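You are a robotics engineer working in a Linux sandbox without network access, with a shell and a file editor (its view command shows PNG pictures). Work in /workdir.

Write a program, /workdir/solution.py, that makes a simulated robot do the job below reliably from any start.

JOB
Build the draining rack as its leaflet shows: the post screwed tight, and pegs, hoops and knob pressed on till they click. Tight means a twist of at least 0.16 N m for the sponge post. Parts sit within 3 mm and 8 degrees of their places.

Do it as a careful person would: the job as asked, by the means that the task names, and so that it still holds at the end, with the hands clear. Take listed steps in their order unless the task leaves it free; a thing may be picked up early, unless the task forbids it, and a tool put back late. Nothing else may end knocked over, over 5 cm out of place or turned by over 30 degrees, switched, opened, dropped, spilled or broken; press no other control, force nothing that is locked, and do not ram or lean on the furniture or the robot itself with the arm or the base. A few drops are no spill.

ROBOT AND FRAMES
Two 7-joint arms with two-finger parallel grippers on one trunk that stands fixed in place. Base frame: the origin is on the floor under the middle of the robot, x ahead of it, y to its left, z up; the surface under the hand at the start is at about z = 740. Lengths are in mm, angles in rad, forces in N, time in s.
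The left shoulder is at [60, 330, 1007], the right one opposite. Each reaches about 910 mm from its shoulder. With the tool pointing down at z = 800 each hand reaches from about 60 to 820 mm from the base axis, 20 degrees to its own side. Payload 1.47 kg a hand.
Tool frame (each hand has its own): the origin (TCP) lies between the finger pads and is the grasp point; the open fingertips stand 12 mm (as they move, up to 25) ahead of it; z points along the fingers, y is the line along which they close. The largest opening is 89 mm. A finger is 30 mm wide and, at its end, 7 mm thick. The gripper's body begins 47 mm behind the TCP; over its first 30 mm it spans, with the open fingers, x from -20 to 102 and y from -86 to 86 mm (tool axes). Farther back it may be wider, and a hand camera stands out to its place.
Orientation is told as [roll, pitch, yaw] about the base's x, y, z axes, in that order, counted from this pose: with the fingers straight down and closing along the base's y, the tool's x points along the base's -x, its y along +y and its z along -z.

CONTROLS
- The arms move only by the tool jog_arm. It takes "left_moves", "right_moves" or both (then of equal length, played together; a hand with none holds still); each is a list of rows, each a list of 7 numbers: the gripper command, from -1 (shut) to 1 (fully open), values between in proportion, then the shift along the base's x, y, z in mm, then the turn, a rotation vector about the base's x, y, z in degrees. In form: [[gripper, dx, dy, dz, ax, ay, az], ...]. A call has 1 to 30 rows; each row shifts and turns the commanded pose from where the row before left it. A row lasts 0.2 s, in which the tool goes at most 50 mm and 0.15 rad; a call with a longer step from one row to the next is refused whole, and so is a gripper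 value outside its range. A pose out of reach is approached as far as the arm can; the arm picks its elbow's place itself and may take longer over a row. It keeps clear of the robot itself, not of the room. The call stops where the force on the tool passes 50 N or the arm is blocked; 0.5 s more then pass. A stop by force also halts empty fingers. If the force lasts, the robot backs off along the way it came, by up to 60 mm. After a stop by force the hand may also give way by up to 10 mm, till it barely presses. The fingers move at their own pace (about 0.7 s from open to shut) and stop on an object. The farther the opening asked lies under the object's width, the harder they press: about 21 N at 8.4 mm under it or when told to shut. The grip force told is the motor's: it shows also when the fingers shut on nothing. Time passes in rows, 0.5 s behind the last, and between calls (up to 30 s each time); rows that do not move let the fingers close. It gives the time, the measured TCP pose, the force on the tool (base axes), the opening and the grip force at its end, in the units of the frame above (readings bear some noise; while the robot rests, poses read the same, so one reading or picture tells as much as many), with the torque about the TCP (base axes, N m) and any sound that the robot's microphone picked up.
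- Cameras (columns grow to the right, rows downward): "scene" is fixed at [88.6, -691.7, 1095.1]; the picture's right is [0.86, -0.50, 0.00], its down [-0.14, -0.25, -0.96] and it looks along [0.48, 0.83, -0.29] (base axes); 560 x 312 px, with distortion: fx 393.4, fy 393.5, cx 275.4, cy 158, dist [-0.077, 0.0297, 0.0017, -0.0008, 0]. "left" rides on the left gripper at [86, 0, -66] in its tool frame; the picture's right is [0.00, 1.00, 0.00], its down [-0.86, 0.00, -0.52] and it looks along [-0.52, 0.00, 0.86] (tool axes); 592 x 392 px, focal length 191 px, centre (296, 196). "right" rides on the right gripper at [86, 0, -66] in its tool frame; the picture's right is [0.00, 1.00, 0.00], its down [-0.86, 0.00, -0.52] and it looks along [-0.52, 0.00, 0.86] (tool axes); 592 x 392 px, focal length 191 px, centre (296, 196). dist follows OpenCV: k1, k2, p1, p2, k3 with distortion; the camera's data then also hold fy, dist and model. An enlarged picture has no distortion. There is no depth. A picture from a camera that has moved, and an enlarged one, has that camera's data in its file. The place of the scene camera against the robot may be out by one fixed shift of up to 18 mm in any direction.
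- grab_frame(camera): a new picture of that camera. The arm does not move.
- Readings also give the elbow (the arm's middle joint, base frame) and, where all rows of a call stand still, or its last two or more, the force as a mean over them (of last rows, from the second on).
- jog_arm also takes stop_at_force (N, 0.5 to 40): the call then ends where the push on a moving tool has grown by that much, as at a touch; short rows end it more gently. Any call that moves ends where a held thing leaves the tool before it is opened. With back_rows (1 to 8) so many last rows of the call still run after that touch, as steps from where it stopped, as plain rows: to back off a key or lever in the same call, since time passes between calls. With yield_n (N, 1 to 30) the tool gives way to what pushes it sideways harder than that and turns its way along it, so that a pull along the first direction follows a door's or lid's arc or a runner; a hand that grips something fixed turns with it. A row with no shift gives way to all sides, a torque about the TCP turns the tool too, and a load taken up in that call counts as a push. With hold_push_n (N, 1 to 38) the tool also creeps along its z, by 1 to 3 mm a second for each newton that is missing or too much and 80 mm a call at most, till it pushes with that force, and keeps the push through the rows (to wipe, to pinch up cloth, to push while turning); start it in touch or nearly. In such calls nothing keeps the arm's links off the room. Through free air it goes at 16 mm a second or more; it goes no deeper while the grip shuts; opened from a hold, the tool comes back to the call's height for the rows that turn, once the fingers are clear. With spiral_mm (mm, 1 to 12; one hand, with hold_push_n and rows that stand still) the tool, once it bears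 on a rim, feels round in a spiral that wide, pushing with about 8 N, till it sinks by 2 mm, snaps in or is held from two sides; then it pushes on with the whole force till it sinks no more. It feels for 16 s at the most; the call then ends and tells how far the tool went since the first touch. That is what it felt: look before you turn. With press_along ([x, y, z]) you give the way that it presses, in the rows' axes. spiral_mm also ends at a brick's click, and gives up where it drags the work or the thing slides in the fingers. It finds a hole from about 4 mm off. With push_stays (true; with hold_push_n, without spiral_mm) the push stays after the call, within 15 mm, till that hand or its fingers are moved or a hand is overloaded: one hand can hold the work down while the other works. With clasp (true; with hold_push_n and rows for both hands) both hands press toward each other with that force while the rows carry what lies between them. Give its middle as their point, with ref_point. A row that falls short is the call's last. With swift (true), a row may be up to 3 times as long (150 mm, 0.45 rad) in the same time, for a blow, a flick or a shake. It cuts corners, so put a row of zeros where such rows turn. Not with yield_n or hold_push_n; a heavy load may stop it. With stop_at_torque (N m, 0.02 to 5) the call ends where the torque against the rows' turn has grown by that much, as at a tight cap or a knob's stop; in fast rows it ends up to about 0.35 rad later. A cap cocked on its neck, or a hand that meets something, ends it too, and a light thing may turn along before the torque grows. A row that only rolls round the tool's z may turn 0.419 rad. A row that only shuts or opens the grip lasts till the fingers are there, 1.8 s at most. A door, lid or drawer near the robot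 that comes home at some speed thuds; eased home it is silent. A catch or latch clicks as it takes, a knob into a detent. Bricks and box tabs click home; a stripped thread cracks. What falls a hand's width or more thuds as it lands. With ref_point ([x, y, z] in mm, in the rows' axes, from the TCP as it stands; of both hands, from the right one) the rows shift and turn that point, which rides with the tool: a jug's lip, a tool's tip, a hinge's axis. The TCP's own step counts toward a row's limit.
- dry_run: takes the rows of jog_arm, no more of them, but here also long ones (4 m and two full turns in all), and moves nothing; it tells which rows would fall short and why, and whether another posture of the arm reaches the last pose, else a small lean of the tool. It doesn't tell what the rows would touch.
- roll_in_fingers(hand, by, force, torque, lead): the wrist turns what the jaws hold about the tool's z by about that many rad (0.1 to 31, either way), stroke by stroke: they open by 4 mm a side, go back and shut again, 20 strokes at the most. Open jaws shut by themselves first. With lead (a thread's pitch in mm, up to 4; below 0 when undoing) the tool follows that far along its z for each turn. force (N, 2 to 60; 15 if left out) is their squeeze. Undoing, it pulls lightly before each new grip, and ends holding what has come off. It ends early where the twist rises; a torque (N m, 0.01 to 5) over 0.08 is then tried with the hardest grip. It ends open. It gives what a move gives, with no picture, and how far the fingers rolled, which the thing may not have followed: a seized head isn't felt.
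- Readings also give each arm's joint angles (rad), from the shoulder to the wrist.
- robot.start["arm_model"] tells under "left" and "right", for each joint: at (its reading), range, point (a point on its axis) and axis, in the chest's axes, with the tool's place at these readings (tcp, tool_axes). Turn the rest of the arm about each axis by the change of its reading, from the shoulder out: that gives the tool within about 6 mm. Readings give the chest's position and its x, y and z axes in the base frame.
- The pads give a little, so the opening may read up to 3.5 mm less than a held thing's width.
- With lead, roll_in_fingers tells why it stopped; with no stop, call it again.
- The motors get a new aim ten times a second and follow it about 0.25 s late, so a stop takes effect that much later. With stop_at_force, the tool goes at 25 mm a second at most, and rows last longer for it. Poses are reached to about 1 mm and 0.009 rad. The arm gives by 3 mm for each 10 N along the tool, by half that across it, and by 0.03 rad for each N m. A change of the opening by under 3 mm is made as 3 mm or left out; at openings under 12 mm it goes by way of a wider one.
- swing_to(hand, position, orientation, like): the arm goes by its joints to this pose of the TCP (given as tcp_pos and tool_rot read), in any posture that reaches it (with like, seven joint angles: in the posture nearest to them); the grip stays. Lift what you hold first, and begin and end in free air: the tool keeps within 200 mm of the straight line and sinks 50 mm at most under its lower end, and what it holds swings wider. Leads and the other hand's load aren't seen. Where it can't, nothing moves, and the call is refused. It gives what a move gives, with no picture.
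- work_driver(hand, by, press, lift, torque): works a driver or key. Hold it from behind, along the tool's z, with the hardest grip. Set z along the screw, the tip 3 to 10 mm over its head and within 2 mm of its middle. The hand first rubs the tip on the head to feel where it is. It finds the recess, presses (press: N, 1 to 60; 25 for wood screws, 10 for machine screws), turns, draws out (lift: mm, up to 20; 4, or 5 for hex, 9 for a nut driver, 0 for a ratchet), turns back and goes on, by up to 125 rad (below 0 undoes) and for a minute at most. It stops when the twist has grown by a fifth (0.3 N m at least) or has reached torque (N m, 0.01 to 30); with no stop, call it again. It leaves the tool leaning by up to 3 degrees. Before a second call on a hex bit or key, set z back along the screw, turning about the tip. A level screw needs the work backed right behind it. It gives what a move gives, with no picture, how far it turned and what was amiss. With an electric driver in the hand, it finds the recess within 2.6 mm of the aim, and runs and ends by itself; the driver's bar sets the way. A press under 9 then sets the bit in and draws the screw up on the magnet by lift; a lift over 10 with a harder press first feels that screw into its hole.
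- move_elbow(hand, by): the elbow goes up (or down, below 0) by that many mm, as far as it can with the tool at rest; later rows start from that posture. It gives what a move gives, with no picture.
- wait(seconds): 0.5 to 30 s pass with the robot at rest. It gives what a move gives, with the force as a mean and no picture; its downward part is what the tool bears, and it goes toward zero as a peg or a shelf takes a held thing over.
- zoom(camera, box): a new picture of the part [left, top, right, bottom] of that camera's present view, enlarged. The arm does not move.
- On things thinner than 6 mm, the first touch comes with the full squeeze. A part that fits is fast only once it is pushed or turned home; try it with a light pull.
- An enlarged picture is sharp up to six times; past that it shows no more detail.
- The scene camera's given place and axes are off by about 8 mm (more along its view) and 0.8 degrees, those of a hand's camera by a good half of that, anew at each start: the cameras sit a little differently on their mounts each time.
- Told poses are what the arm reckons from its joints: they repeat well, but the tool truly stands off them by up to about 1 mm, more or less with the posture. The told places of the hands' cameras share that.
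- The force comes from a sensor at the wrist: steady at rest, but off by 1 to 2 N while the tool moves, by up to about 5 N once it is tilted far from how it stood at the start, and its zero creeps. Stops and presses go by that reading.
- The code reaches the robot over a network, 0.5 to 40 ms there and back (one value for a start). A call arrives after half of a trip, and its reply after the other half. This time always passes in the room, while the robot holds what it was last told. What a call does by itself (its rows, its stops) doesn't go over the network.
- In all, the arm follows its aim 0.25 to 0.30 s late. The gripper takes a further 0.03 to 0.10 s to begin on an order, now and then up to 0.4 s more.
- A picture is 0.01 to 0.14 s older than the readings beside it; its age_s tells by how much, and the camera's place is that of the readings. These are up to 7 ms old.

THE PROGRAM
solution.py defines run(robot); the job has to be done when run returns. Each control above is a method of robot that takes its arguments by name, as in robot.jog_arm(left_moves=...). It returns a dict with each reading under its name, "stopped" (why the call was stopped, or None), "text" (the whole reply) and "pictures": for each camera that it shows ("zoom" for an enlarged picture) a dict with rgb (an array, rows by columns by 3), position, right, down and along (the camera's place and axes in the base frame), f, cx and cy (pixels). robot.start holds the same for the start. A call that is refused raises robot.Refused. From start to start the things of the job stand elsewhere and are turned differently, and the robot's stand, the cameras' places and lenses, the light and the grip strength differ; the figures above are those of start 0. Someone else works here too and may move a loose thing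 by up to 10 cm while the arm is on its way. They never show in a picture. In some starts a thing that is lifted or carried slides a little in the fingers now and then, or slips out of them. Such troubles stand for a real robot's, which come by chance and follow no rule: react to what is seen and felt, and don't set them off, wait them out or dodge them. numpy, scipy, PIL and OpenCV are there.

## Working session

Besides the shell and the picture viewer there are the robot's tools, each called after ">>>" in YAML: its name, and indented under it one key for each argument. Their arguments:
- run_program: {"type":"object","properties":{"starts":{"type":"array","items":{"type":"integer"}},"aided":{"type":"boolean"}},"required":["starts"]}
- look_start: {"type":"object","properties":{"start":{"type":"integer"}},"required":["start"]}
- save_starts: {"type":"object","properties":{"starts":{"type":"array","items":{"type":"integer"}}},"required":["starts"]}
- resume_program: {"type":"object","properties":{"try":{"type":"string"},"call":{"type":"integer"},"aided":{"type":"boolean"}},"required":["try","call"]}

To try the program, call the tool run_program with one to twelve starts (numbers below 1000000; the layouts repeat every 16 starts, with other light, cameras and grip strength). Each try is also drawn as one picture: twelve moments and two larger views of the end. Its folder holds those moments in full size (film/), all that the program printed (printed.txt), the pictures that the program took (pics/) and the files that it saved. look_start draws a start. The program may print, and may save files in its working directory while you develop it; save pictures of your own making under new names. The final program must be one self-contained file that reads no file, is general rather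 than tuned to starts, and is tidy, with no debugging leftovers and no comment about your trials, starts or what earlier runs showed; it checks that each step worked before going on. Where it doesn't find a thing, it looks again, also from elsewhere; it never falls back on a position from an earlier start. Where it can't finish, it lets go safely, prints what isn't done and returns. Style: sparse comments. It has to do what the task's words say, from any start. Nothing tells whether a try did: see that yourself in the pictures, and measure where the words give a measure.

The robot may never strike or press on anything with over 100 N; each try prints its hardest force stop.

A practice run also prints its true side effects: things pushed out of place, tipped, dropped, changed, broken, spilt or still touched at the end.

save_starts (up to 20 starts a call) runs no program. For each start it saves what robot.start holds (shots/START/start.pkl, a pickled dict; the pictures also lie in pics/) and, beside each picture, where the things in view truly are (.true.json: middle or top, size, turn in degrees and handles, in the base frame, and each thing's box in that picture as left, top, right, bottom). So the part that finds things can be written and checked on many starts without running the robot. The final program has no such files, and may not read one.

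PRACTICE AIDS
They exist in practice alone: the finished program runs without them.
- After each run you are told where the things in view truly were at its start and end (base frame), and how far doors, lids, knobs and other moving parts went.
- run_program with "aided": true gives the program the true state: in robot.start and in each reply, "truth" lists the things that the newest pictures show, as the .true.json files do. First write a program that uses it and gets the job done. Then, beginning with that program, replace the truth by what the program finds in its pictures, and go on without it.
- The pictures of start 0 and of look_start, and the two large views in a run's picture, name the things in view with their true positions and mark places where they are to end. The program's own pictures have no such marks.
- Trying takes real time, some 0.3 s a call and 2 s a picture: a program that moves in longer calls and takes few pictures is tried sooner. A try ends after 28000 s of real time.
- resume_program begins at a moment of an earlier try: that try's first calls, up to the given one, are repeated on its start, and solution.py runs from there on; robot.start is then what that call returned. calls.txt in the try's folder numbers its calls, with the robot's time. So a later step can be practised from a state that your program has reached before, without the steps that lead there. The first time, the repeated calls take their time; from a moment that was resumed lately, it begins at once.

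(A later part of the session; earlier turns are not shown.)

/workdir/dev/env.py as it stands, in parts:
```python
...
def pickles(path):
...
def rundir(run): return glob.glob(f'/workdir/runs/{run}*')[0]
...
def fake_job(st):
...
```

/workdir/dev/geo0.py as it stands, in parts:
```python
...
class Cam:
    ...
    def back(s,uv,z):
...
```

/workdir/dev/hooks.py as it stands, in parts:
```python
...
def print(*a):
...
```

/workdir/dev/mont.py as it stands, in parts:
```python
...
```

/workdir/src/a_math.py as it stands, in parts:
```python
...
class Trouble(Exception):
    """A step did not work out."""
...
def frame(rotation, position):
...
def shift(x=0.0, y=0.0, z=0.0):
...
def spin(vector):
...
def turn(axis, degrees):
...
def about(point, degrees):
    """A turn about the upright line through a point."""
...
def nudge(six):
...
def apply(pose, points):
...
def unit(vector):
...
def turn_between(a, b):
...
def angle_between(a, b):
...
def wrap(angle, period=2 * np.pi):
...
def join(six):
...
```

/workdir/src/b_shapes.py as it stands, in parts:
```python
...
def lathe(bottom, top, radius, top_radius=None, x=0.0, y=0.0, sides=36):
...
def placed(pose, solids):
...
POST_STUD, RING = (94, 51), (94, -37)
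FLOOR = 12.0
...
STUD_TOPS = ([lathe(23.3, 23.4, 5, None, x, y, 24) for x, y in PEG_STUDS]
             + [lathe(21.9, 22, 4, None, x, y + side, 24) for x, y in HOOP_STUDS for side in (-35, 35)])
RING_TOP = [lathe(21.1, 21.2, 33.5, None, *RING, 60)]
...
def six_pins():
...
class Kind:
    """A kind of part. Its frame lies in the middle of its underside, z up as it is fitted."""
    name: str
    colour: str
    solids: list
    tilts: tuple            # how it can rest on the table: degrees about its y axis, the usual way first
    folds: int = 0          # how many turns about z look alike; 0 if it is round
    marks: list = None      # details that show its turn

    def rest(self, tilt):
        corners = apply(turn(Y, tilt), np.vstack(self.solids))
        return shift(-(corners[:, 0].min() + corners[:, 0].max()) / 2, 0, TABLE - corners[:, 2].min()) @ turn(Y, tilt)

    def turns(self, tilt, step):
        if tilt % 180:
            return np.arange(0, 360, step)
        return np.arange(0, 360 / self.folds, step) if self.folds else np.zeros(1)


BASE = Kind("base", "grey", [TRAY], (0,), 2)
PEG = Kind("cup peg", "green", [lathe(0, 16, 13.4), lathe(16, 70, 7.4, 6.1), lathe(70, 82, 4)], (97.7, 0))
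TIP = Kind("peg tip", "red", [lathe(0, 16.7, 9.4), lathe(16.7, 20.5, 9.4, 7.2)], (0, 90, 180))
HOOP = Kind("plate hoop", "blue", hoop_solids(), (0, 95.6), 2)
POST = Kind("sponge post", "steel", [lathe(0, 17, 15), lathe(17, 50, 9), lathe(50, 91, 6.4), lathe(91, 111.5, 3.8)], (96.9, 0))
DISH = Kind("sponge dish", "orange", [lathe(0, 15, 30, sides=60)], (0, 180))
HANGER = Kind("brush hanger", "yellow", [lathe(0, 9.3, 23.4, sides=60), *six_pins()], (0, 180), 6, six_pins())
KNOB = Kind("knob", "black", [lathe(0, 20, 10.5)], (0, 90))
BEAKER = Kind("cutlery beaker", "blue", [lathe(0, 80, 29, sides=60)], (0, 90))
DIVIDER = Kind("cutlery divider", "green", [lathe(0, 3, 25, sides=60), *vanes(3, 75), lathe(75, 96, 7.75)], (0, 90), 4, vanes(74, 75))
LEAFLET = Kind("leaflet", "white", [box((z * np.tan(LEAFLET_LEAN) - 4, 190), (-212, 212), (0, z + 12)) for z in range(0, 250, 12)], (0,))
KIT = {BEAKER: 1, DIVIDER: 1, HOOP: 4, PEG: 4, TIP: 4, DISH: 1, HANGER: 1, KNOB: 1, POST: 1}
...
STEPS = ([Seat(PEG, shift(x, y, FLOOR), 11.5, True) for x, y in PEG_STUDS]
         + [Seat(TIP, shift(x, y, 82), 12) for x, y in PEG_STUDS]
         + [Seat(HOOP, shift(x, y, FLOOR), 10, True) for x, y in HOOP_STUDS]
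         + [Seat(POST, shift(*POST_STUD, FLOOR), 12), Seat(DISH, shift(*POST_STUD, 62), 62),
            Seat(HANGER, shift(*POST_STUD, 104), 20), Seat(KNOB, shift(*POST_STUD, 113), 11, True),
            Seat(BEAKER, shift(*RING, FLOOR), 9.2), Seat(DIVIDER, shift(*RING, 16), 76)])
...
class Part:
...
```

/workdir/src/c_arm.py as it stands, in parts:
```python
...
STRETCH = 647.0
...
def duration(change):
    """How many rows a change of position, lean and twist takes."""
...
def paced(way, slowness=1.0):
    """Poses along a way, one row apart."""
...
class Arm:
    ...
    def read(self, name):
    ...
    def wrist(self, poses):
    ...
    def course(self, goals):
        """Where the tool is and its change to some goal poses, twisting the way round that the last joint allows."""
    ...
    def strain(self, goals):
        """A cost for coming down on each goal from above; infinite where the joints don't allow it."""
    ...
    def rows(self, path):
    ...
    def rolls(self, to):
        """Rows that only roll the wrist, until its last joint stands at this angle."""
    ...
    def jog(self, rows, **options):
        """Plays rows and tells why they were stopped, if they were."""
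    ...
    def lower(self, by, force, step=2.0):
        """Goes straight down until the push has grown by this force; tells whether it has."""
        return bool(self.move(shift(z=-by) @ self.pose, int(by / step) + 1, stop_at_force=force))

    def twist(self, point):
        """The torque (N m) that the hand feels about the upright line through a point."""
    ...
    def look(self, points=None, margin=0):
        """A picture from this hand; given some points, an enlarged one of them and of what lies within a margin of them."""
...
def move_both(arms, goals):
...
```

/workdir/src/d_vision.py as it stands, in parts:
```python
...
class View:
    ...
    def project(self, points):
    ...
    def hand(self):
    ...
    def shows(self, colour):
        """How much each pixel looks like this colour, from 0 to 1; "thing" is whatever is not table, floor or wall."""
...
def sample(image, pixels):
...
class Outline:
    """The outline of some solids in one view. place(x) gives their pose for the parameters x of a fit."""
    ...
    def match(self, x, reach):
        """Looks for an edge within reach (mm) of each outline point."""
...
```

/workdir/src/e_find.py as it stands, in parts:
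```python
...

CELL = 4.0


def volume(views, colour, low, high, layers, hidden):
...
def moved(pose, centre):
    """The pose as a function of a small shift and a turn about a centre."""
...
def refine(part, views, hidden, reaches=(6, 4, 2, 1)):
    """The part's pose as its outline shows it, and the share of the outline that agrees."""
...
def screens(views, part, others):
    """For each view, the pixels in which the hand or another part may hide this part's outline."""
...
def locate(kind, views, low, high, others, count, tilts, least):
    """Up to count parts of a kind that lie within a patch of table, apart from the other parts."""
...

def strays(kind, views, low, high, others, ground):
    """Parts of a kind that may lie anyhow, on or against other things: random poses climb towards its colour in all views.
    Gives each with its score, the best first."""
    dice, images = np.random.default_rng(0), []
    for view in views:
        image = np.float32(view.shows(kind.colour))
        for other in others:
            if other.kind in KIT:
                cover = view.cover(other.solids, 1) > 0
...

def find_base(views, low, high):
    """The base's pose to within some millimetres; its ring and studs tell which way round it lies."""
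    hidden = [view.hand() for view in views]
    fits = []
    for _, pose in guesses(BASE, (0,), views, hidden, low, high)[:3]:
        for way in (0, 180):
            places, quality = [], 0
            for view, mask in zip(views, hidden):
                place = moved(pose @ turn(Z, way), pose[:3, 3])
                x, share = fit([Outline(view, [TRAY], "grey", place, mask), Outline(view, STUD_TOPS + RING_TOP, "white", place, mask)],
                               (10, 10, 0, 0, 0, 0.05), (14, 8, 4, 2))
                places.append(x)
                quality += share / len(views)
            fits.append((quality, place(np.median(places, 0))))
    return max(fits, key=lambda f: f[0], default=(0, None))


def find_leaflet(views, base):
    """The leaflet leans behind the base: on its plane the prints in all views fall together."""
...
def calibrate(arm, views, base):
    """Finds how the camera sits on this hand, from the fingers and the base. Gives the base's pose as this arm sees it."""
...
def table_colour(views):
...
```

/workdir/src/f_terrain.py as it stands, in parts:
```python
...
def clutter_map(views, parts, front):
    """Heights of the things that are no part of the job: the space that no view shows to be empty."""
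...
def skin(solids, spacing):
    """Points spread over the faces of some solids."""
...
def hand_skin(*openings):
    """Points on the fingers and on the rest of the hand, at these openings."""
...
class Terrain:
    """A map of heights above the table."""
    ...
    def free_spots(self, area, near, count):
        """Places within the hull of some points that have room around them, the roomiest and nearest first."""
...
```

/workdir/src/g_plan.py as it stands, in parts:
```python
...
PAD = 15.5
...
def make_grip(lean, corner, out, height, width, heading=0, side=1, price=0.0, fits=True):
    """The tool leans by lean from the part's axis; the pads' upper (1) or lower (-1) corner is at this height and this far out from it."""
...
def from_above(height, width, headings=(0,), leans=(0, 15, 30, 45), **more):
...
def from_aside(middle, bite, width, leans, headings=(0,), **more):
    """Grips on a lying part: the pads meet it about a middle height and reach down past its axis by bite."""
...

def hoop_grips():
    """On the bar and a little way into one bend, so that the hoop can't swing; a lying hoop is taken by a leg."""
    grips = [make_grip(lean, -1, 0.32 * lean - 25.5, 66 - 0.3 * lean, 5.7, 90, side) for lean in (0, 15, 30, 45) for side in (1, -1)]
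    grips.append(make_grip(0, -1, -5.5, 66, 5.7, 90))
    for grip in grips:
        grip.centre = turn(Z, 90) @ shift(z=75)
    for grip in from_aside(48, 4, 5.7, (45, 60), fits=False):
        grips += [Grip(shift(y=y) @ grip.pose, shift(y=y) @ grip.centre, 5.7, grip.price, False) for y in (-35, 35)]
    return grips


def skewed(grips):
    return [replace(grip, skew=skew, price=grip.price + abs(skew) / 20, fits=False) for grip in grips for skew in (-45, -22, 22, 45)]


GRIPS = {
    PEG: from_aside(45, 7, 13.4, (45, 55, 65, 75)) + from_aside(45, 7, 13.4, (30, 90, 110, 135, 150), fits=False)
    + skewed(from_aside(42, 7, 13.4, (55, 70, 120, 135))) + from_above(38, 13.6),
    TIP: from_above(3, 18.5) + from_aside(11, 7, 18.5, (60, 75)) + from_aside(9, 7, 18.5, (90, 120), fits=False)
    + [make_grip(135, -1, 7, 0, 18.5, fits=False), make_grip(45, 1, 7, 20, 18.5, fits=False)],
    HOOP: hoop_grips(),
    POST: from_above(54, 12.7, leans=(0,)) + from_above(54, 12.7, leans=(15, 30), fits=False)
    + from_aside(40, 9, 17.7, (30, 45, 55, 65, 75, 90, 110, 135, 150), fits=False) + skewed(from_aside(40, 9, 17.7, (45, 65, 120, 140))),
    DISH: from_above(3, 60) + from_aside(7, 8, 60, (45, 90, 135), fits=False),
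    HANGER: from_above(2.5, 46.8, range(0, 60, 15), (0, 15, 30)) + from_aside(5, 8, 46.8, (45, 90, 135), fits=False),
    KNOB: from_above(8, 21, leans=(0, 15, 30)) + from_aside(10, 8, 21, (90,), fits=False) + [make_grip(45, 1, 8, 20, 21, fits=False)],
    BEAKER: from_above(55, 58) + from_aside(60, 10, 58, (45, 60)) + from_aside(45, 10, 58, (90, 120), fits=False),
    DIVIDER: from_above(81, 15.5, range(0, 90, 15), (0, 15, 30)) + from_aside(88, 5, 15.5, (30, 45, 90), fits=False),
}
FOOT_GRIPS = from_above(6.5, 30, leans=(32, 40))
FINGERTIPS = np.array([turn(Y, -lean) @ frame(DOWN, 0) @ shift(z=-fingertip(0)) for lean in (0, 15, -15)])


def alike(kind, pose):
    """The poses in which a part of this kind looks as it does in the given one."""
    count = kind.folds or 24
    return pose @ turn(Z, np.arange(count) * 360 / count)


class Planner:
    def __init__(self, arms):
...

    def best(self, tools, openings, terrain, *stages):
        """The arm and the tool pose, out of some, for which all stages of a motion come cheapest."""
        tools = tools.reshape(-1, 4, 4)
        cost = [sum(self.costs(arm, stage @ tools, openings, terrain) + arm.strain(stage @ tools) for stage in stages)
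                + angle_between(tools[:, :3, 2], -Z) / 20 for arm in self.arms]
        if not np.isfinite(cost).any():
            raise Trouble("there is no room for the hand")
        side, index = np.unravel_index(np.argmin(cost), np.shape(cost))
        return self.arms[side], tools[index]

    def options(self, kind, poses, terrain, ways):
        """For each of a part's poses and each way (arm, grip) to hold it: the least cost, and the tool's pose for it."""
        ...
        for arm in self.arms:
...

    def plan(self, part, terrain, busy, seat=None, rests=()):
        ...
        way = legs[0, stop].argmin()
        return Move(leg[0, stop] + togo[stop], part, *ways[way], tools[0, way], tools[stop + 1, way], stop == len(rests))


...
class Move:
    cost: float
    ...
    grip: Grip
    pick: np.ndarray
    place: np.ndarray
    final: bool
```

View /tmp/m.png

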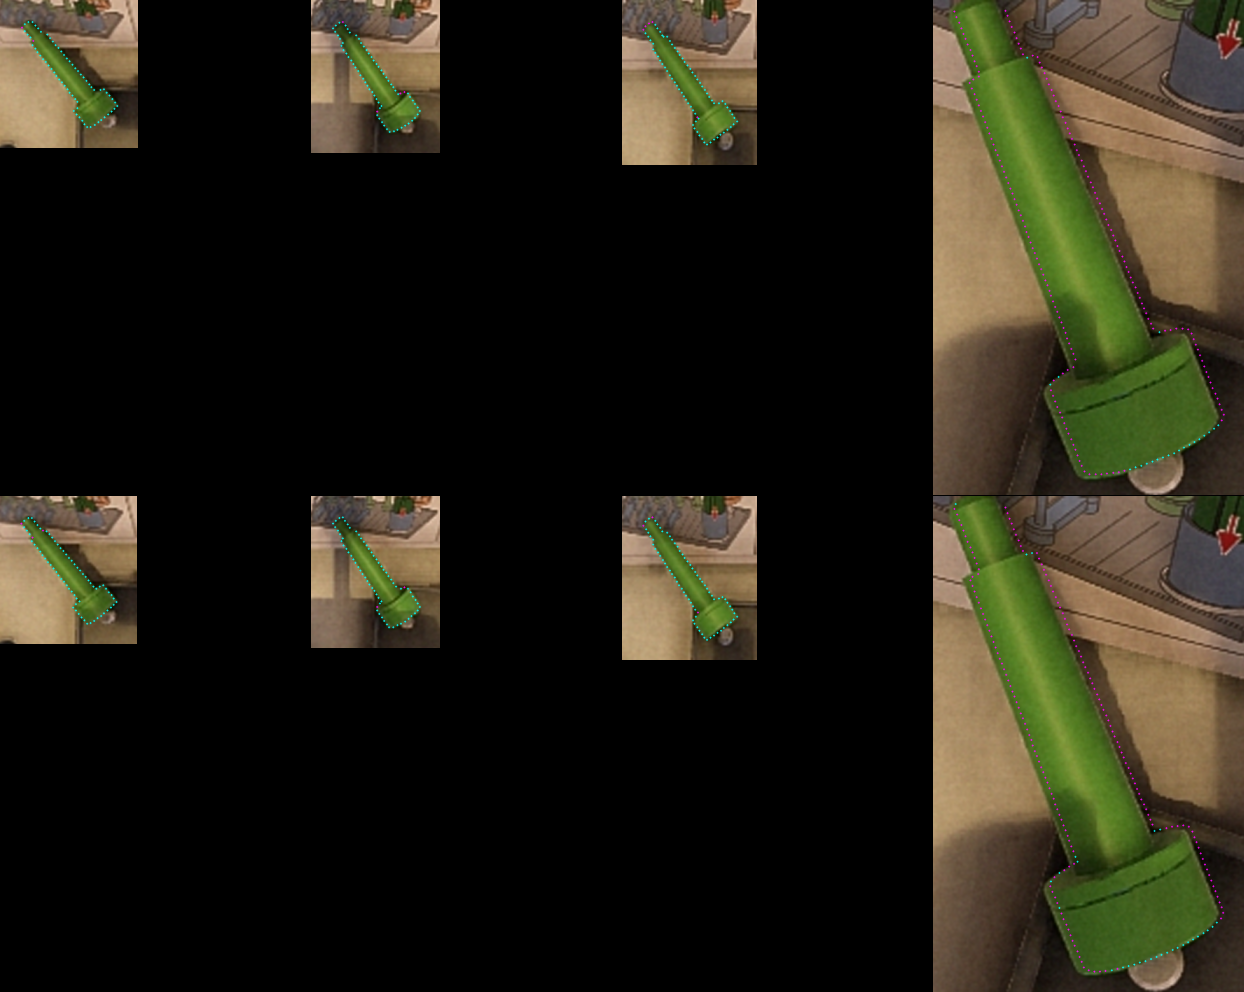

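```bash
cd /workdir && python3 - <<'P'
def sub(f,a,b):
    s=open(f).read(); assert a in s,(f,a); open(f,'w').write(s.replace(a,b,1))
def between(f,a,b,new):
    s=open(f).read(); i=s.index(a); j=s.index(b,i) if b else len(s); open(f,'w').write(s[:i]+new+s[j:])
f='src/e_find.py'
between(f,'def strays(','def find_base(','''def colour_test(kind, views, others, ground):
    """A function that tells for points in space how much all views show this kind's colour there."""
    images = []
    for view in views:
        image = np.float32(view.shows(kind.colour))
        for other in others:
            if other.kind in KIT:
                cover = view.cover(other.solids, 1) > 0
                image[cover] = np.maximum(image[cover] * (other.kind.colour != kind.colour), UNSEEN)
        images.append(np.pad(np.where(view.hand(), UNSEEN, image)[1:-1, 1:-1], 1, constant_values=UNSEEN))

    def shown(points):
        colour = np.mean([sample(image, view.project(points)) for view, image in zip(views, images)], 0)
        return colour - np.clip(ground.depth(points[..., None, :], 0) / 10 - 0.3, 0, 1)

    return shown


@lru_cache(None)
def core(kind):
    """Some points just under a part's surface."""
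    points = np.vstack([0.85 * (skin([solid], 4) - solid.mean(0)) + solid.mean(0) for solid in kind.solids])
    return np.random.default_rng(0).permutation(points)[:120]


def strays(kind, shown, low, high):
    """Parts that may lie anyhow, on or against other things: random poses climb towards where the kind's colour is shown."""
    dice, middle = np.random.default_rng(0), core(kind).mean(0)
    points = core(kind) - middle
    slabs = np.moveaxis(np.mgrid[low[0]:high[0]:CELL, low[1]:high[1]:CELL, TABLE + 3:TABLE + 120:CELL], 0, -1)
    cells = np.vstack([slab[shown(slab) > 0.6] for slab in slabs])
    if not len(cells):
        return []
    rotations = Rotation.from_quat(dice.normal(size=(12000, 4))).as_matrix()
    poses = frame(rotations, dice.choice(cells, 12000) - (rotations @ dice.choice(points, 12000)[..., None])[..., 0])
    scores = shown(apply(poses, points)).mean(1)
    for count, size in zip(np.geomspace(1500, 150, 160), np.geomspace(5, 0.4, 160)):
        best = np.argsort(-scores)[:int(count)]
        steps = size * dice.normal(size=(2, len(best), 3))
        tries = poses[best] @ frame(spin(steps[0] / norm(points, axis=1).max()), steps[1])
        score = shown(apply(tries, points)).mean(1)
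        poses, scores = np.where((score > scores[best])[:, None, None], tries, poses[best]), np.maximum(score, scores[best])
    parts = []
    for pose in poses[np.argsort(-scores)] @ shift(*-middle):
        if len(parts) < 8 and not any(near(part, pose, 15, 30) for part in parts):
            parts.append(Part(kind, pose, True))
    return parts


def near(part, pose, distance, degrees):
    """Whether a part lies within this distance and angle of a pose, whatever its turn about its own axis."""
    return norm(part.middle - Part(part.kind, pose).middle) < distance and angle_between(part.pose[:3, 2], pose[:3, 2]) < degrees


def settled(part):
    """The part as it rests on the bare table, if its pose is close to that."""
    for tilt in part.kind.tilts:
        ahead = part.pose[:, 2 if tilt % 180 else 0]
        rest = Part(part.kind, turn(Z, np.degrees(np.arctan2(ahead[1], ahead[0]))) @ part.kind.rest(tilt))
        rest.pose = shift(*(part.middle - rest.middle)[:2]) @ rest.pose
        if near(part, rest.pose, 3.5, 10):
            return rest
    return part


def contrast(solids, pose, view, hidden):
    """How strongly a view shows edges along the outline of some solids."""
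    outline = Outline(view, solids, None, lambda x: pose, hidden)
    outline.match(None, 0.5)
    return np.sum(np.sqrt(np.maximum(outline.strength, 0))) / (len(outline.strength) + 10)


def true_turn(part, view, hidden):
    """The part's pose, turned to where its marks lie on edges."""
    poses = part.pose @ turn(Z, wrap(part.kind.turns(0, 2), 360 / part.kind.folds))
    return max(poses, key=lambda pose: contrast(part.kind.marks, pose, view, hidden))


def rate(part, views, others):
    """Refines a part's pose and tells how well its outline, and the opening at one of its ends, agree with the views."""
    hidden = screens(views, part, others)
    part.pose = refine(part, views, hidden, (3, 2, 1))[0]
    marks = []
    for view, mask in zip(views, hidden):
        pose, quality = refine(part, [view], [mask], (2, 1))
        if part.kind.mouth:
            height, radius = part.kind.mouth
            eye = unit(apply(inv(pose), view.pose[:3, 3]) - height * Z)
            if eye[2] * (1 if height else -1) > 0.3:
                quality += 0.15 * np.clip(contrast([lathe(height, height + 0.1, radius)], pose, view, mask) - 1.2, -1, 1)
        marks.append(quality)
    return np.mean(marks)


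def candidates(kind, views, low, high, others, ground):
    """Where a part of this kind may be, however it lies: scores up to about 2 and parts, the best first."""
    shown = colour_test(kind, views, others, ground)
    parts = locate(kind, views, low, high, others, 3, kind.tilts, 0.5) + strays(kind, shown, low, high)
    if kind.mouth:
        parts += [replace(part, pose=part.pose @ kind.overturn) for part in parts]
    scores = [rate(part, views, others) + shown(apply(part.pose, core(kind))[None]).mean() + 0.05 * (not part.astray) for part in parts]
    return sorted(zip(scores, parts), key=lambda pair: -pair[0])


''')
sub(f,'CELL = 4.0\n','CELL = 4.0\nUNSEEN = np.float32(0.4)    # the share of a colour that is granted to what a view can\'t see\n')
f='src/b_shapes.py'
sub(f,'''    marks: list = None      # details that show its turn
''','''    marks: list = None      # details that show its turn
    mouth: tuple = None     # height and radius of the opening that tells its ends apart

    @property
    def height(self):
        return np.vstack(self.solids)[:, 2].max()

    @property
    def overturn(self):
        return shift(z=self.height) @ turn(Y, 180)
''')
sub(f,'lathe(16.7, 20.5, 9.4, 7.2)], (0, 90, 180))','lathe(16.7, 20.5, 9.4, 7.2)], (0, 90, 180), mouth=(0, 4.4))')
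sub(f,'[lathe(0, 15, 30, sides=60)], (0, 180))','[lathe(0, 15, 30, sides=60)], (0, 90, 180), mouth=(15, 27))')
sub(f,'*six_pins()], (0, 180), 6, six_pins())','*six_pins()], (0, 90, 180), 6, six_pins())')
sub(f,'[lathe(0, 20, 10.5)], (0, 90))','[lathe(0, 20, 10.5)], (0, 90, 180), mouth=(0, 4.2))')
sub(f,'[lathe(0, 80, 29, sides=60)], (0, 90))','[lathe(0, 80, 29, sides=60)], (0, 90, 180), mouth=(80, 26.5))')

f='src/c_arm.py'
sub(f,'''        return bool(self.move(shift(z=-by) @ self.pose, int(by / step) + 1, stop_at_force=force))
''','''        goal = shift(z=-by) @ self.pose
        touched = self.move(goal, int(by / step) + 1, stop_at_force=force)
        short = (self.pose - goal)[2, 3]
        if not touched and short > 3:       # the arm's aim now lies below the tool
            self.move(shift(z=short) @ self.pose)
        return bool(touched)
''')

f='src/g_plan.py'
between(f,'def hoop_grips(','def alike(','''def hoop_grips():
    """On the bar and a little way into one bend, so that the hoop can't swing; a lying hoop is taken by a leg."""
    grips = [make_grip(lean, -1, 0.32 * lean - 25.5, 66 - 0.3 * lean, 5.7, 90, side) for lean in (0, 15, 30, 45) for side in (1, -1)]
    grips.append(make_grip(0, -1, -5.5, 66, 5.7, 90))
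    for grip in grips:
        grip.centre = turn(Z, 90) @ shift(z=75)
    legs = from_aside(44, 4, 5.7, (45, 60, 90), range(-30, 31, 15), fits=False)
    return grips + carried(legs, shift(y=35)) + carried(legs, shift(y=-35))


def carried(grips, pose):
    return [replace(grip, pose=pose @ grip.pose, centre=pose @ grip.centre, fits=False) for grip in grips]


def skewed(grips):
    return [replace(grip, skew=skew, price=grip.price + abs(skew) / 20, fits=False) for grip in grips for skew in (-45, -22, 22, 45)]


def shallow(*places):
    """Grips with just the fingertips, at places (height, width) along a part that lies among other things."""
    return [grip for middle, width in places for grip in from_aside(middle, 2.5, width, (55, 90, 125), price=1.5, fits=False)]


def tumbling(kind, width):
    """Grips with which a short part is turned a quarter, from either end to its side or back."""
    bite = min(0.37 * width, 17)
    grips = [make_grip(45, -1, bite - 1.41 * PAD, 1, width, side=side, price=0.5, fits=False) for side in (1, -1)]
    return grips + carried(grips, kind.overturn)


GRIPS = {
    PEG: from_aside(45, 7, 13.4, (45, 55, 65, 75)) + from_aside(45, 7, 13.4, (30, 90, 110, 135, 150), fits=False)
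    + skewed(from_aside(42, 7, 13.4, (55, 70, 120, 135))) + from_above(38, 13.6) + shallow((8, 26.8), (34, 14), (58, 12.8)),
    TIP: from_above(3, 18.5) + from_aside(11, 7, 18.5, (60, 75)) + from_aside(9, 7, 18.5, (90, 120), fits=False)
    + tumbling(TIP, 18.5) + shallow((9, 18.5)) + from_above(10, 18.5, leans=(0, 30), price=1.5),
    HOOP: hoop_grips(),
    POST: from_above(54, 12.7, leans=(0,)) + from_above(54, 12.7, leans=(15, 30), fits=False) + shallow((33, 17.7), (70, 12.7))
    + from_aside(40, 9, 17.7, (30, 45, 55, 65, 75, 90, 110, 135, 150), fits=False) + skewed(from_aside(40, 9, 17.7, (45, 65, 120, 140))),
    DISH: from_above(3, 60) + tumbling(DISH, 60) + from_above(8, 60, leans=(0, 30), price=1.5),
    HANGER: from_above(2.5, 46.8, range(0, 60, 15), (0, 15, 30)) + tumbling(HANGER, 46.8),
    KNOB: from_above(8, 21, leans=(0, 15, 30)) + tumbling(KNOB, 21) + shallow((10, 21)),
    BEAKER: from_above(55, 58) + from_aside(60, 10, 58, (45, 60)) + from_aside(25, 10, 58, (90, 120, 135), fits=False),
    DIVIDER: from_above(81, 15.5, range(0, 90, 15), (0, 15, 30)) + from_aside(88, 5, 15.5, (30, 45, 90), range(0, 90, 15), fits=False),
}
FOOT_GRIPS = from_above(6.5, 30, leans=(32, 40))
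FINGERTIPS = np.array([make_grip(lean, -1, -2 if lean else -PAD, 0, 0).pose for lean in (0, 15, 30)])


''')
between(f,'    def best(','    def options(','''    def best(self, arms, tools, openings, terrain, *stages):
        """The arm and the tool pose, out of some, for which all stages of a motion come cheapest."""
        tools = tools.reshape(-1, 4, 4)
        costs = np.tile(angle_between(tools[:, :3, 2], -Z) / 20, (len(arms), 1))
        for arm, cost in zip(arms, costs):
            for stage in stages:
                cost += self.costs(arm, stage @ tools, openings, terrain)
                if np.isfinite(cost).any():
                    cost[np.isfinite(cost)] += arm.strain(stage @ tools[np.isfinite(cost)])
        if not np.isfinite(costs).any():
            raise Trouble("there is no room for the hand")
        side, index = np.unravel_index(costs.argmin(), costs.shape)
        return arms[side], tools[index]

''')
P
cat > src/h_job.py <<'P'
# ---------------------------------------------------------------- the job

SURVEY = [(480, 15, 110, -470), (650, 25, 110, -470), (650, 25, 320, -300), (650, 25, 520, -110), (480, 15, 520, -110), (480, 15, 320, -300)]
TWIST = 0.25                # N m; the post is tight from 0.16 on
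STILL = np.eye(4)


def overhead(x, y, lean=0.0, z=1000.0):
    return join(np.array([x, y, z, 0, -np.radians(lean), np.pi]))


@lru_cache(None)
def part_skin(kind):
    return skin(kind.solids, 7)


class Job:
    def __init__(self, robot):
        readings = dict(robot.start)
        self.arms = [Arm(robot, readings, side) for side in ("left", "right")]
        self.planner = Planner(self.arms)
        self.base = self.leaflet = self.clutter = self.area = self.bounds = None
        self.loose = []
        self.fitted = []        # seats that have their part
        self.fast = []          # seats whose part has clicked or is screwed tight
        self.lost = None        # a part that isn't where it was last known to be
        self.found = None       # the part that was last found by a search
        self.busy = None        # the arm at work
        self.move = None        # the move that it is making
        self.hold = None        # the pose, in its tool's frame, of the part that it holds

    # ------------------------------------------------------------ knowing where things are

    def rack(self):
        return [Part(seat.kind, self.base @ seat.pose) for seat in self.fitted]

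    def fixtures(self):
        return [Part(BASE, self.base), self.leaflet]

    def things(self, *but):
        return self.fixtures() + self.rack() + [part for part in self.loose if part not in but]

    def terrain(self, *but):
        return Terrain(self.clutter, self.things(*but))

    def survey(self, z):
        self.park()
        views = []
        for x, lean, *sides in SURVEY:
            move_both(self.arms, [overhead(x, y, lean, z) for y in sides])
            views += [arm.look() for arm in self.arms]
        move_both(self.arms, [overhead(330, 450 * arm.outward) for arm in self.arms])
        return views

    def get_bearings(self):
        for z in (1000, 970, 1030):
            views = self.survey(z)
            for arm in self.arms:
                arm.white = table_colour([view for view in views if view.arm is arm])
            quality, base = find_base(views, (400, -400), (880, 400))
            if quality > 0.25:
                break
        else:
            raise Trouble("the base is not to be seen")
        seen = [calibrate(arm, [view for view in views if view.arm is arm], base) for arm in self.arms]
        self.base = frame(seen[0][:3, :3], (*np.mean(seen, 0)[:2, 3], TABLE))
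        for arm, pose in zip(self.arms, seen):
            arm.stand = shift(*(self.base - pose)[:3, 3])
        self.leaflet = Part(LEAFLET, find_leaflet(views, self.base))
        self.bounds = self.base[:2, 3] - (310, 390), self.base[:2, 3] + (290, 530)
        for kind, count in KIT.items():
            self.loose += locate(kind, views, *self.bounds, [Part(BASE, self.base)] + self.loose, count, kind.tilts[:1], 0.7)
        self.area = np.array([self.base[:2, 3]] + [part.middle[:2] for part in self.loose])
        self.clutter = clutter_map(views, self.things(), self.area[:, 0].min() - 20)

    def views_over(self, spot, points=None):
        """Three pictures of a place from well above it; enlarged ones, if points are given."""
        arm = self.busy if self.busy and spot[1] * self.busy.outward > -150 else self.arms[int(spot[1] < 0)]
        if self.hold is not None:
            arm = self.busy
        else:
            self.employ(arm, 89)
        views = []
        for x, y in ((-20, -70), (-20, 70), (-120, 0)):
            self.travel(arm, overhead(np.clip(spot[0] + x, 300, 690), spot[1] + y, 25, 940))
            views.append(arm.look(points, 30))
        return views

    def search(self):
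        """Looks for the lost part, first round about and then all over the table, and closely at whatever might be it."""
        kind, spot = self.lost.kind, self.lost.middle[:2]
        ground, others = Terrain(self.clutter, self.fixtures()), self.things()[2:]
        for z in (None, 980, 1020):
            views = self.survey(z) if z else self.views_over(spot)
            low, high = np.add(self.bounds, [[-100], [100]]) if z else (spot - 190, spot + 190)
            tried = []
            for score, guess in candidates(kind, views, low, high, others, ground):
                if score > 0.8 and len(tried) < 3 and not any(near(guess, pose, 40, 181) for pose in tried):
                    tried.append(guess.pose)
                    middle = guess.middle[:2]
                    close = self.views_over(middle, np.vstack(guess.solids))
                    for score, part in candidates(kind, close, middle - 60, middle + 60, others, ground)[:1]:
                        if score > 1.2:
                            self.lost, self.found = None, settled(part)
                            self.loose.append(self.found)
                            return
        raise Trouble(f"the {kind.name} is nowhere to be seen")

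    def sight_part(self, arm, part):
        """Corrects a loose part's pose by a close look."""
        view = arm.look(np.vstack(part.solids), 25)
        hidden = screens([view], part, self.things(part))
        pose, quality = refine(part, [view], hidden)
        if quality < (0.15 if part is self.found else 0.35):
            return False
        part.pose = pose
        if part.kind.marks and pose[2, 2] > 0.9:
            part.pose = true_turn(part, view, hidden[0])
            part.pose = refine(part, [view], hidden, (2, 1))[0]
        return True

    def sight_load(self, view):
        """Corrects the pose of the part in the hand, which may have slid along the pads or swung between them."""
        kind, centre, hidden = self.move.part.kind, self.move.grip.centre, view.hand()

        def attempt(slide):
            def place(x):
                return self.hold @ centre @ nudge(slide) @ nudge(x) @ inv(centre)

            outline = Outline(view, kind.solids, kind.colour, lambda x: view.tool @ place(x), hidden, 0.08)
            x, quality = fit([outline], (2.5, 0.4, 1.2, 0.08 if kind is HOOP else 0.008, 0.05, 0.008), (5, 3, 2, 1))
            return quality - 0.06 * np.any(slide), place(x)

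        slides = [(x, 0, z, 0, swing, 0) for x in (0, -7, 7) for z in (0, -5, -10, 5) for swing in (0, -0.2, 0.2)]
        quality, hold = max(map(attempt, slides), key=lambda result: result[0])
        if quality > 0.3:
            self.hold = hold

    def sight_rack(self, view, reaches=(4, 2, 1)):
        """Corrects the base's pose by its studs, its ring and the parts on it."""
        def place(x):
            return self.base @ nudge([*x[:3], 0, 0, x[3]])

        load = [] if self.hold is None else [Part(self.move.part.kind, view.tool @ self.hold)]
        rack = self.rack()
        close = load + rack + [part for part in self.loose if norm(part.middle - self.base[:3, 3]) < 300]
        hidden = view.hand() | view.cover([solid for part in close for solid in part.solids], 1 + view.f / 150)
        outlines = [Outline(view, solids, "white", place, hidden, 0.08) for solids in (STUD_TOPS, RING_TOP)]
        for part, seat in zip(rack, self.fitted):
            hidden = screens([view], part, [other for other in close if other is not part])[0]
            outlines.append(Outline(view, placed(seat.pose, seat.kind.solids), seat.kind.colour, place, hidden, 0.2))
        x, quality = fit(outlines, (reaches[0], reaches[0], 0.7, 0.005 * reaches[0]), reaches)
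        if quality > 0.35:
            self.base = place(x)
        return quality > 0.35

    def find_rack(self):
        """Finds the base again after it has been moved."""
        views = self.views_over(self.base[:2, 3])
        if sum(self.sight_rack(view, (8, 5, 3, 2)) for view in views) < 2:
            _, pose = find_base(views, self.base[:2, 3] - 130, self.base[:2, 3] + 130)
            if pose is not None:
                self.base = max(alike(BASE, pose), key=lambda pose: pose[:3, 0] @ self.base[:3, 0])
            if not sum(self.sight_rack(view, (8, 5, 3, 2)) for view in views):
                raise Trouble("the base is not to be seen")

    def sits(self, seat):
        """Whether a look shows the part in its seat."""
        arm = self.busy
        self.travel(arm, shift(z=25) @ arm.pose @ shift(z=-30))
        view = arm.look(placed(self.base @ seat.pose, [np.vstack(seat.kind.solids)])[0], 55)
        self.sight_rack(view)
        part = Part(seat.kind, self.base @ seat.pose)
        others = [other for other in self.things() if norm((other.middle - part.middle)[:2]) > 3]
        solids = seat.kind.solids[-1:] if seat.kind is DIVIDER else seat.kind.solids
        outline = Outline(view, solids, seat.kind.colour, lambda x: shift(*x) @ part.pose, screens([view], part, others)[0])
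        x, quality = fit([outline], (1, 1, 2), (3, 2, 1))
        if quality > 0.3 and norm(x) < 3:
            return True
        self.fitted.remove(seat)
        self.lost = part
        self.search()
        if near(self.found, part.pose, 4, 8):
            self.loose.remove(self.found)
            self.fitted.append(seat)
        return seat in self.fitted

    # ------------------------------------------------------------ getting about

    def travel(self, arm, goal):
        """Goes up, over whatever is in the way, and down to where the hand is still clear above a tool pose."""
        terrain = self.terrain()
        points = np.vstack(hand_skin(round(arm.opening), round(arm.asked if self.hold is None else arm.opening)))
        if self.hold is not None:
            points = np.vstack([points, apply(self.hold, part_skin(self.move.part.kind))])
        start, change = arm.course(goal)
        way = start + change * np.linspace(0, 1, 4 * int(duration(change)) + 5)[:, None]
        poses = join(way)
        depth = np.maximum(terrain.depth(apply(poses, points), 22), terrain.depth(arm.wrist(poses)[:, None], "wrist") + 45)
        top = way[:, 2] + np.maximum(depth + 15, 0)
        way[:, 2] = np.minimum(np.maximum.accumulate(top), np.maximum.accumulate(top[::-1])[::-1])
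        reach = arm.wrist(join(way)) - arm.pivots[0]
        way[:, :2] -= 1.1 * unit(reach[:, :2]) * np.maximum(norm(reach, axis=1, keepdims=True) - STRETCH + 4, 0)
        stopped = arm.jog(arm.rows(paced([start, way[0]], 1.5)) + arm.rows(paced(way)))
        self.check_load()
        if stopped or norm(arm.pose[:3, 3] - way[-1, :3]) > 12:
            self.planner.failed.append((arm, goal))
            raise Trouble(f"the {arm.side} hand did not get through ({stopped or 'it fell short'})")

    def rise(self):
        if self.busy:
            self.travel(self.busy, self.busy.pose)

    def park(self):
        if self.busy:
            self.rise()
            self.busy.asked = 89.0
            self.travel(self.busy, overhead(330, 450 * self.busy.outward))
        self.busy = None

    def employ(self, arm, opening):
        """Gets an empty hand ready, with the other one out of its way."""
        if self.busy is arm:
            self.rise()
        else:
            self.park()
        self.busy, arm.asked = arm, float(opening)

    def check_load(self):
        if self.hold is not None and self.busy.opening < min(0.5 * self.move.grip.width, 8):
            self.lost, self.hold = Part(self.move.part.kind, self.busy.pose @ self.hold), None
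            raise Trouble(f"the {self.lost.kind.name} has slipped out of the fingers")

    # ------------------------------------------------------------ handling parts

    def rests(self, kind, terrain, tilts):
        spots = terrain.free_spots(self.area, self.base[:2, 3] - (170, 0), 3)
        return [shift(*spot) @ turn(Z, yaw) @ kind.rest(tilt) for spot in spots for tilt in tilts for yaw in kind.turns(tilt, 45)]

    def plan(self, part, seat, detour, *without):
        terrain = self.terrain(part, *without)
        rests = self.rests(part.kind, terrain, part.kind.tilts[:2]) if detour else ()
        return self.planner.plan(part, terrain, self.busy, self.base @ seat.pose, rests)

    def choose(self, parts, seat):
        """The best next move for filling a seat; if every part for it is hemmed in, a neighbour goes out of the way."""
        for detour, most in ((False, 6), (True, 30)):
            move = min((self.plan(part, seat, detour) for part in parts), key=lambda move: move.cost)
            if move.cost < most:
                return move
        for part in parts:
            neighbours = sorted((other for other in self.loose if other is not part), key=lambda other: norm(other.middle - part.middle))
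            for count, other in enumerate(neighbours[:5], 1):
                if np.isfinite(self.plan(part, seat, True, *neighbours[:count]).cost):
                    rests = self.rests(other.kind, self.terrain(), other.kind.tilts[:1])
                    move = self.planner.plan(other, self.terrain(other), self.busy, None, rests)
                    if np.isfinite(move.cost):
                        return move
        self.park()
        raise Trouble(f"no {seat.kind.name} is within reach")

    def pick(self, move):
        """Takes the part, unless a close look shows that the move has to be planned anew."""
        arm, part, grip, expected = move.arm, move.part, move.grip, move.part.pose
        self.employ(arm, grip.gap)
        self.travel(arm, shift(z=40) @ move.pick @ shift(z=-50))
        if not self.sight_part(arm, part):
            self.loose.remove(part)
            self.lost = part
            return False
        tool = part.pose @ inv(expected) @ move.pick
        if norm((tool - move.pick)[:3, 3]) > 6 or norm(turn_between(tool, move.pick)) > 0.12:
            return False
        self.travel(arm, tool)
        self.found = None
        self.planner.failed.append((arm, tool))
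        if arm.move(tool, 5, stop_at_force=7):
            raise Trouble(f"the fingers met something on the way to the {part.kind.name}")
        miss = (inv(arm.pose) @ tool)[:3, 3] * (1, 0, 1)
        arm.grip(0)
        if not -3 < arm.opening - grip.width < 3 + 0.3 * abs(grip.skew):
            arm.grip(grip.gap)
            raise Trouble(f"the fingers did not shut on the {part.kind.name}")
        self.planner.failed.pop()
        self.loose.remove(part)
        self.move, self.hold = move, shift(*miss) @ inv(grip.pose)
        return True

    def release(self, arm):
        self.check_load()
        arm.grip(max(self.move.grip.width + 14, arm.opening + 10))
        self.hold = None

    def put_down(self, arm, rest):
        kind = self.move.part.kind
        self.travel(arm, rest @ inv(self.hold))
        self.sight_load(arm.look(apply(arm.pose @ self.hold, part_skin(kind)), 25))
        arm.move(shift(z=10) @ rest @ inv(self.hold), stop_at_force=7)
        arm.lower(20, 3)
        self.release(arm)
        self.loose.append(Part(kind, rest))

    def set_aside(self):
        """Puts what the hand holds on a free piece of table."""
        kind, terrain = self.move.part.kind, self.terrain()
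        rests = np.array([alike(kind, rest) for rest in self.rests(kind, terrain, kind.tilts)])
        openings = self.move.grip.width, self.move.grip.gap
        arm, tool = self.planner.best([self.busy], rests @ inv(self.hold), openings, terrain, shift(z=3))
        self.put_down(arm, tool @ self.hold)

    def insert(self, arm, seat):
        """Brings the held part to its seat and lets it down till it sits."""
        def aim(above=0.0):
            return shift(z=above) @ self.base @ seat.pose @ heading @ inv(self.hold)

        def height():
            self.check_load()
            return (arm.pose - aim())[2, 3]

        heading = inv(self.base @ seat.pose) @ self.move.goal
        hover, sunk = seat.entry + 10, 8.5 if seat.kind is POST else 5.5
        self.travel(arm, aim(hover))
        if seat.kind is POST:
            before = arm.pose
            arm.jog(arm.rolls(2.6))
            heading = heading @ turn(Z, np.degrees(turn_between(before, arm.pose)[2]))
        for _ in range(4):
            arm.move(aim(hover), stop_at_force=7)
            self.check_load()
            expected = aim()
            view = arm.look(np.vstack([apply(pose, part_skin(seat.kind)) for pose in (arm.pose @ self.hold, self.base @ seat.pose)]), 55)
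            self.sight_load(view)
            if not self.sight_rack(view):
                self.find_rack()
            if norm((aim() - expected)[:3, 3]) > 5 or norm((aim(hover) - arm.pose)[:3, 3]) > 12:
                self.planner.best([arm], aim(1), (self.move.grip.width, self.move.grip.gap), self.terrain(), STILL)
                self.travel(arm, aim(hover))
                continue
            for above in (hover - 3, hover - 6):
                arm.move(aim(above))
            arm.heard = ""
            arm.lower(seat.entry + 9, 5)
            if height() > sunk:
                arm.jog(arm.rows(np.array([arm.pose] * 11)), hold_push_n=8, spiral_mm=4, press_along=[0, 0, -1])
            if height() <= sunk:
                return
            arm.move(shift(z=hover - height()) @ arm.pose)
        self.planner.failed.append((arm, aim()))
        raise Trouble(f"the {seat.kind.name} does not go onto its seat")

    def press(self, seat):
        """Presses a part home with the shut fingertips; tells whether it clicked."""
        def top():
            return self.base @ seat.pose @ shift(z=seat.kind.height)

        before = top()
        arm, tool = self.planner.best(self.arms, alike(PEG, before)[:, None] @ FINGERTIPS, (0,), self.terrain(), shift(z=12))
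        self.employ(arm, 0)
        self.travel(arm, shift(z=30) @ tool)
        self.sight_rack(arm.look(apply(self.base @ seat.pose, part_skin(seat.kind)), 55))
        arm.move(shift(z=8) @ top() @ inv(before) @ tool, 2, stop_at_force=7)
        arm.heard = ""
        arm.lower(50, 34)
        return bool(arm.heard)

    # ------------------------------------------------------------ the post

    def draw_near(self, seat):
        """Hooks the ring and draws the base in until an upright hand can get over the post's stud."""
        for _ in range(3):
            offset = min(((arm.pivots[0] - (self.base @ seat.pose)[:3, 3]) * (1, 1, 0) for arm in self.arms), key=norm)
            if norm(offset) < 690:
                return
            ring = self.base @ shift(*RING, FLOOR + 3)
            arm, tool = self.planner.best(self.arms, alike(PEG, ring) @ FINGERTIPS[0], (0,), self.terrain(), shift(z=10))
            self.employ(arm, 0)
            self.travel(arm, shift(z=60) @ tool)
            if self.sight_rack(arm.look(apply(self.base, RING_TOP[0]), 80)):
                tool = self.base @ shift(*RING, FLOOR + 3) @ inv(ring) @ tool
                arm.move(tool, stop_at_force=5)
                arm.move(shift(*unit(offset) * (norm(offset) - 682 + 16)) @ arm.pose, 12, stop_at_force=18)
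                arm.move(shift(*unit(offset) * -5) @ arm.pose)
                self.base = shift(*unit(offset) * (norm(offset) - 682)) @ self.base
            self.find_rack()

    def screw(self, arm):
        """Runs the post down its thread by rolling the wrist, with a fresh grip for each stroke."""
        for stroke in range(7):
            before = arm.twist(arm.pose[:3, 3])
            arm.jog(arm.rolls(-2.7), hold_push_n=5)
            self.check_load()
            place = arm.pose[:3, 3]
            if stroke == 6 or stroke > 2 and arm.twist(place) - before > 0.06:
                return
            arm.grip(30)
            arm.move(shift(z=3) @ arm.pose)
            arm.jog(arm.rolls(2.7))
            arm.move(frame(arm.pose[:3, :3], place))
            arm.grip(0)

    def tighten(self, seat):
        """Turns the post by its knurled foot until the wrist feels the twist; tells whether it has."""
        shaft = Part(replace(POST, solids=POST.solids[2:]), self.base @ seat.pose)
        terrain = Terrain(self.clutter, [thing for thing in self.things() if thing.kind is not POST] + [shaft])
        tools, middle = alike(POST, shaft.pose)[:, None] @ np.array([grip.pose for grip in FOOT_GRIPS]), shaft.pose[:3, 3]
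        arm, tool = self.planner.best(self.arms, tools, (30, 44), terrain, STILL, about(middle, -20), about(middle, -40))
        self.employ(arm, 44)
        self.travel(arm, shift(z=20) @ tool @ shift(z=-30))
        self.sight_rack(arm.look(np.vstack(shaft.solids), 55))
        tool, middle = self.base @ seat.pose @ inv(shaft.pose) @ tool, (self.base @ seat.pose)[:3, 3]
        self.travel(arm, tool)
        if arm.move(tool, stop_at_force=7):
            self.planner.failed.append((arm, tool))
            raise Trouble("the fingers met something on the way to the post's foot")
        idle, twists = arm.twist(middle), [0.0, 0.0]
        arm.grip(0)
        while len(twists) < 20 and twists[-1] < TWIST:
            arm.move(about(middle, -2.2) @ arm.pose, 2)
            twists.append(arm.twist(middle) - idle)
        arm.grip(44)
        return twists[-1] > TWIST or np.mean(twists[-6:]) > 0.8 * TWIST

    # ------------------------------------------------------------ one step, and all of them

    def fill(self, seat):
        """Makes one move towards filling a seat."""
        parts = [part for part in self.loose if part.kind is seat.kind]
        if not parts:
            self.lost = Part(seat.kind, self.base)
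            return
        if seat.kind is POST and not parts[0].astray:
            self.draw_near(seat)
        move = self.choose([part for part in parts if part.astray] or parts, seat)
        arm = move.arm
        if not self.pick(move):
            return
        if not move.final:
            self.put_down(arm, move.goal)
            return
        self.insert(arm, seat)
        if seat.kind is POST:
            self.screw(arm)
        if seat.click and not arm.heard:
            arm.lower(30, 24)
        if seat.click and arm.heard:
            self.fast.append(seat)
        self.release(arm)
        self.fitted.append(seat)

    def do(self, seat):
        troubles = 0
        for _ in range(30):
            try:
                self.rise()
                if self.hold is not None:
                    self.set_aside()
                elif self.lost:
                    self.search()
                elif seat not in self.fitted:
                    self.fill(seat)
                elif not self.sits(seat):
                    self.fast = [other for other in self.fast if other is not seat]
                elif seat in self.fast or not (seat.click or seat.kind is POST):
                    return
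                elif self.press(seat) if seat.click else self.tighten(seat):
                    self.fast.append(seat)
            except Trouble as trouble:
                print(f"{seat.kind.name}: {trouble}")
                troubles += 1
                if troubles > 5:
                    break
        raise Trouble(f"the {seat.kind.name} could not be fitted")

    def let_go(self):
        """Ends with both hands empty and clear, whatever has happened."""
        for _ in range(3):
            try:
                if self.hold is not None:
                    self.set_aside()
                self.park()
                return
            except Trouble as trouble:
                print(f"While letting go: {trouble}")


def run(robot):
    job, todo = Job(robot), list(STEPS)
    try:
        job.get_bearings()
        while todo:
            job.do(todo[0])
            todo.pop(0)
        print("The rack is built.")
    except Trouble as trouble:
        print(f"Stopped: {trouble}. Not done:", ", ".join(seat.kind.name for seat in todo))
    finally:
        job.let_go()
P
python3 - <<'P'
def sub(f,a,b):
    s=open(f).read(); assert a in s,(f,a); open(f,'w').write(s.replace(a,b,1))
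f='/workdir/src/g_plan.py'
sub(f,'''        return Move(leg[0, stop] + togo[stop], part, *ways[way], tools[0, way], tools[stop + 1, way], stop == len(rests))''','''        arm, grip = ways[way]
        return Move(leg[0, stop] + togo[stop], part, arm, grip, tools[0, way], tools[stop + 1, way] @ inv(grip.pose), stop == len(rests))''')
sub(f,'''    pick: np.ndarray
    place: np.ndarray
    final: bool''','''    pick: np.ndarray        # the tool's pose for taking the part
    goal: np.ndarray        # the part's pose at the end
    final: bool             # whether that is its seat''')
P
cat > /tmp/t.py <<'P'
exec(open('/workdir/dev/env.py').read())
S=pickles(rundir('015_start17')+'/states.pkl')[0]
def real_job(S):
    j=fake_job(S); j.clutter=cv2.imdecode(S['clutter'],0); j.arms=[]; rd=dict(S['readings'])
    for side in('left','right'):
        a=Arm.__new__(Arm); a.side=side; a.readings=rd; a.outward=1 if side=='left' else -1
        a.zero,a.limits,a.pivots,a.axes,a.tool,_=S['model'][side]; a.__dict__.update(S['arms'][side]); j.arms.append(a)
    j.planner=Planner(j.arms); j.busy=None; return j
j=real_job(S)
for i in (0,4,8,12,13,14,15,16,17):
    seat=STEPS[i]; j.fitted=STEPS[:i]
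    for tilt in seat.kind.tilts:
        out=[]; t=time.time()
        for yaw in (0,90,200) if tilt%180 else (0,):
            p=Part(seat.kind,shift(470,-60)@turn(Z,yaw)@seat.kind.rest(tilt)); j.loose=[p]
            m=j.plan(p,seat,True); out.append('%.1f%s'%(m.cost,'F' if m.final else ''))
        print(seat.kind.name,tilt,out,len(GRIPS[seat.kind]),'%.1fs'%((time.time()-t)/len(out)))
P
python3 /tmp/t.py
```

```text
cup peg 97.7 ['4.0F', '3.5F', '3.4F'] 75 2.2s
cup peg 0 ['2.4F'] 75 2.7s
peg tip 0 ['3.3F'] 28 1.2s
peg tip 90 ['6.3F', '6.2F', '6.3F'] 28 1.0s
peg tip 180 ['inf'] 28 1.0s
plate hoop 0 ['2.4F'] 69 0.8s
plate hoop 95.6 ['6.5', '5.7', '5.7'] 69 0.7s
sponge post 96.9 ['6.6', '5.9', '6.0'] 67 2.2s
sponge post 0 ['2.3F'] 67 2.5s
sponge dish 0 ['3.3F'] 14 0.8s
sponge dish 90 ['7.3', '3.9F', '3.6F'] 14 0.7s
sponge dish 180 ['7.9'] 14 0.7s
brush hanger 0 ['2.4F'] 24 0.7s
brush hanger 90 ['7.2', '4.0F', '5.7'] 24 0.6s
brush hanger 180 ['inf'] 24 0.5s
knob 0 ['2.7F'] 15 0.6s
knob 90 ['inf', 'inf', 'inf'] 15 0.5s
knob 180 ['inf'] 15 0.6s
cutlery beaker 0 ['2.3F'] 17 0.9s
cutlery beaker 90 ['3.5F', '3.3F', '3.3F'] 17 0.7s
cutlery beaker 180 ['6.3'] 17 0.7s
cutlery divider 0 ['2.3F'] 66 1.1s
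cutlery divider 90 ['6.4', '3.5F', '3.4F'] 66 0.9s
```

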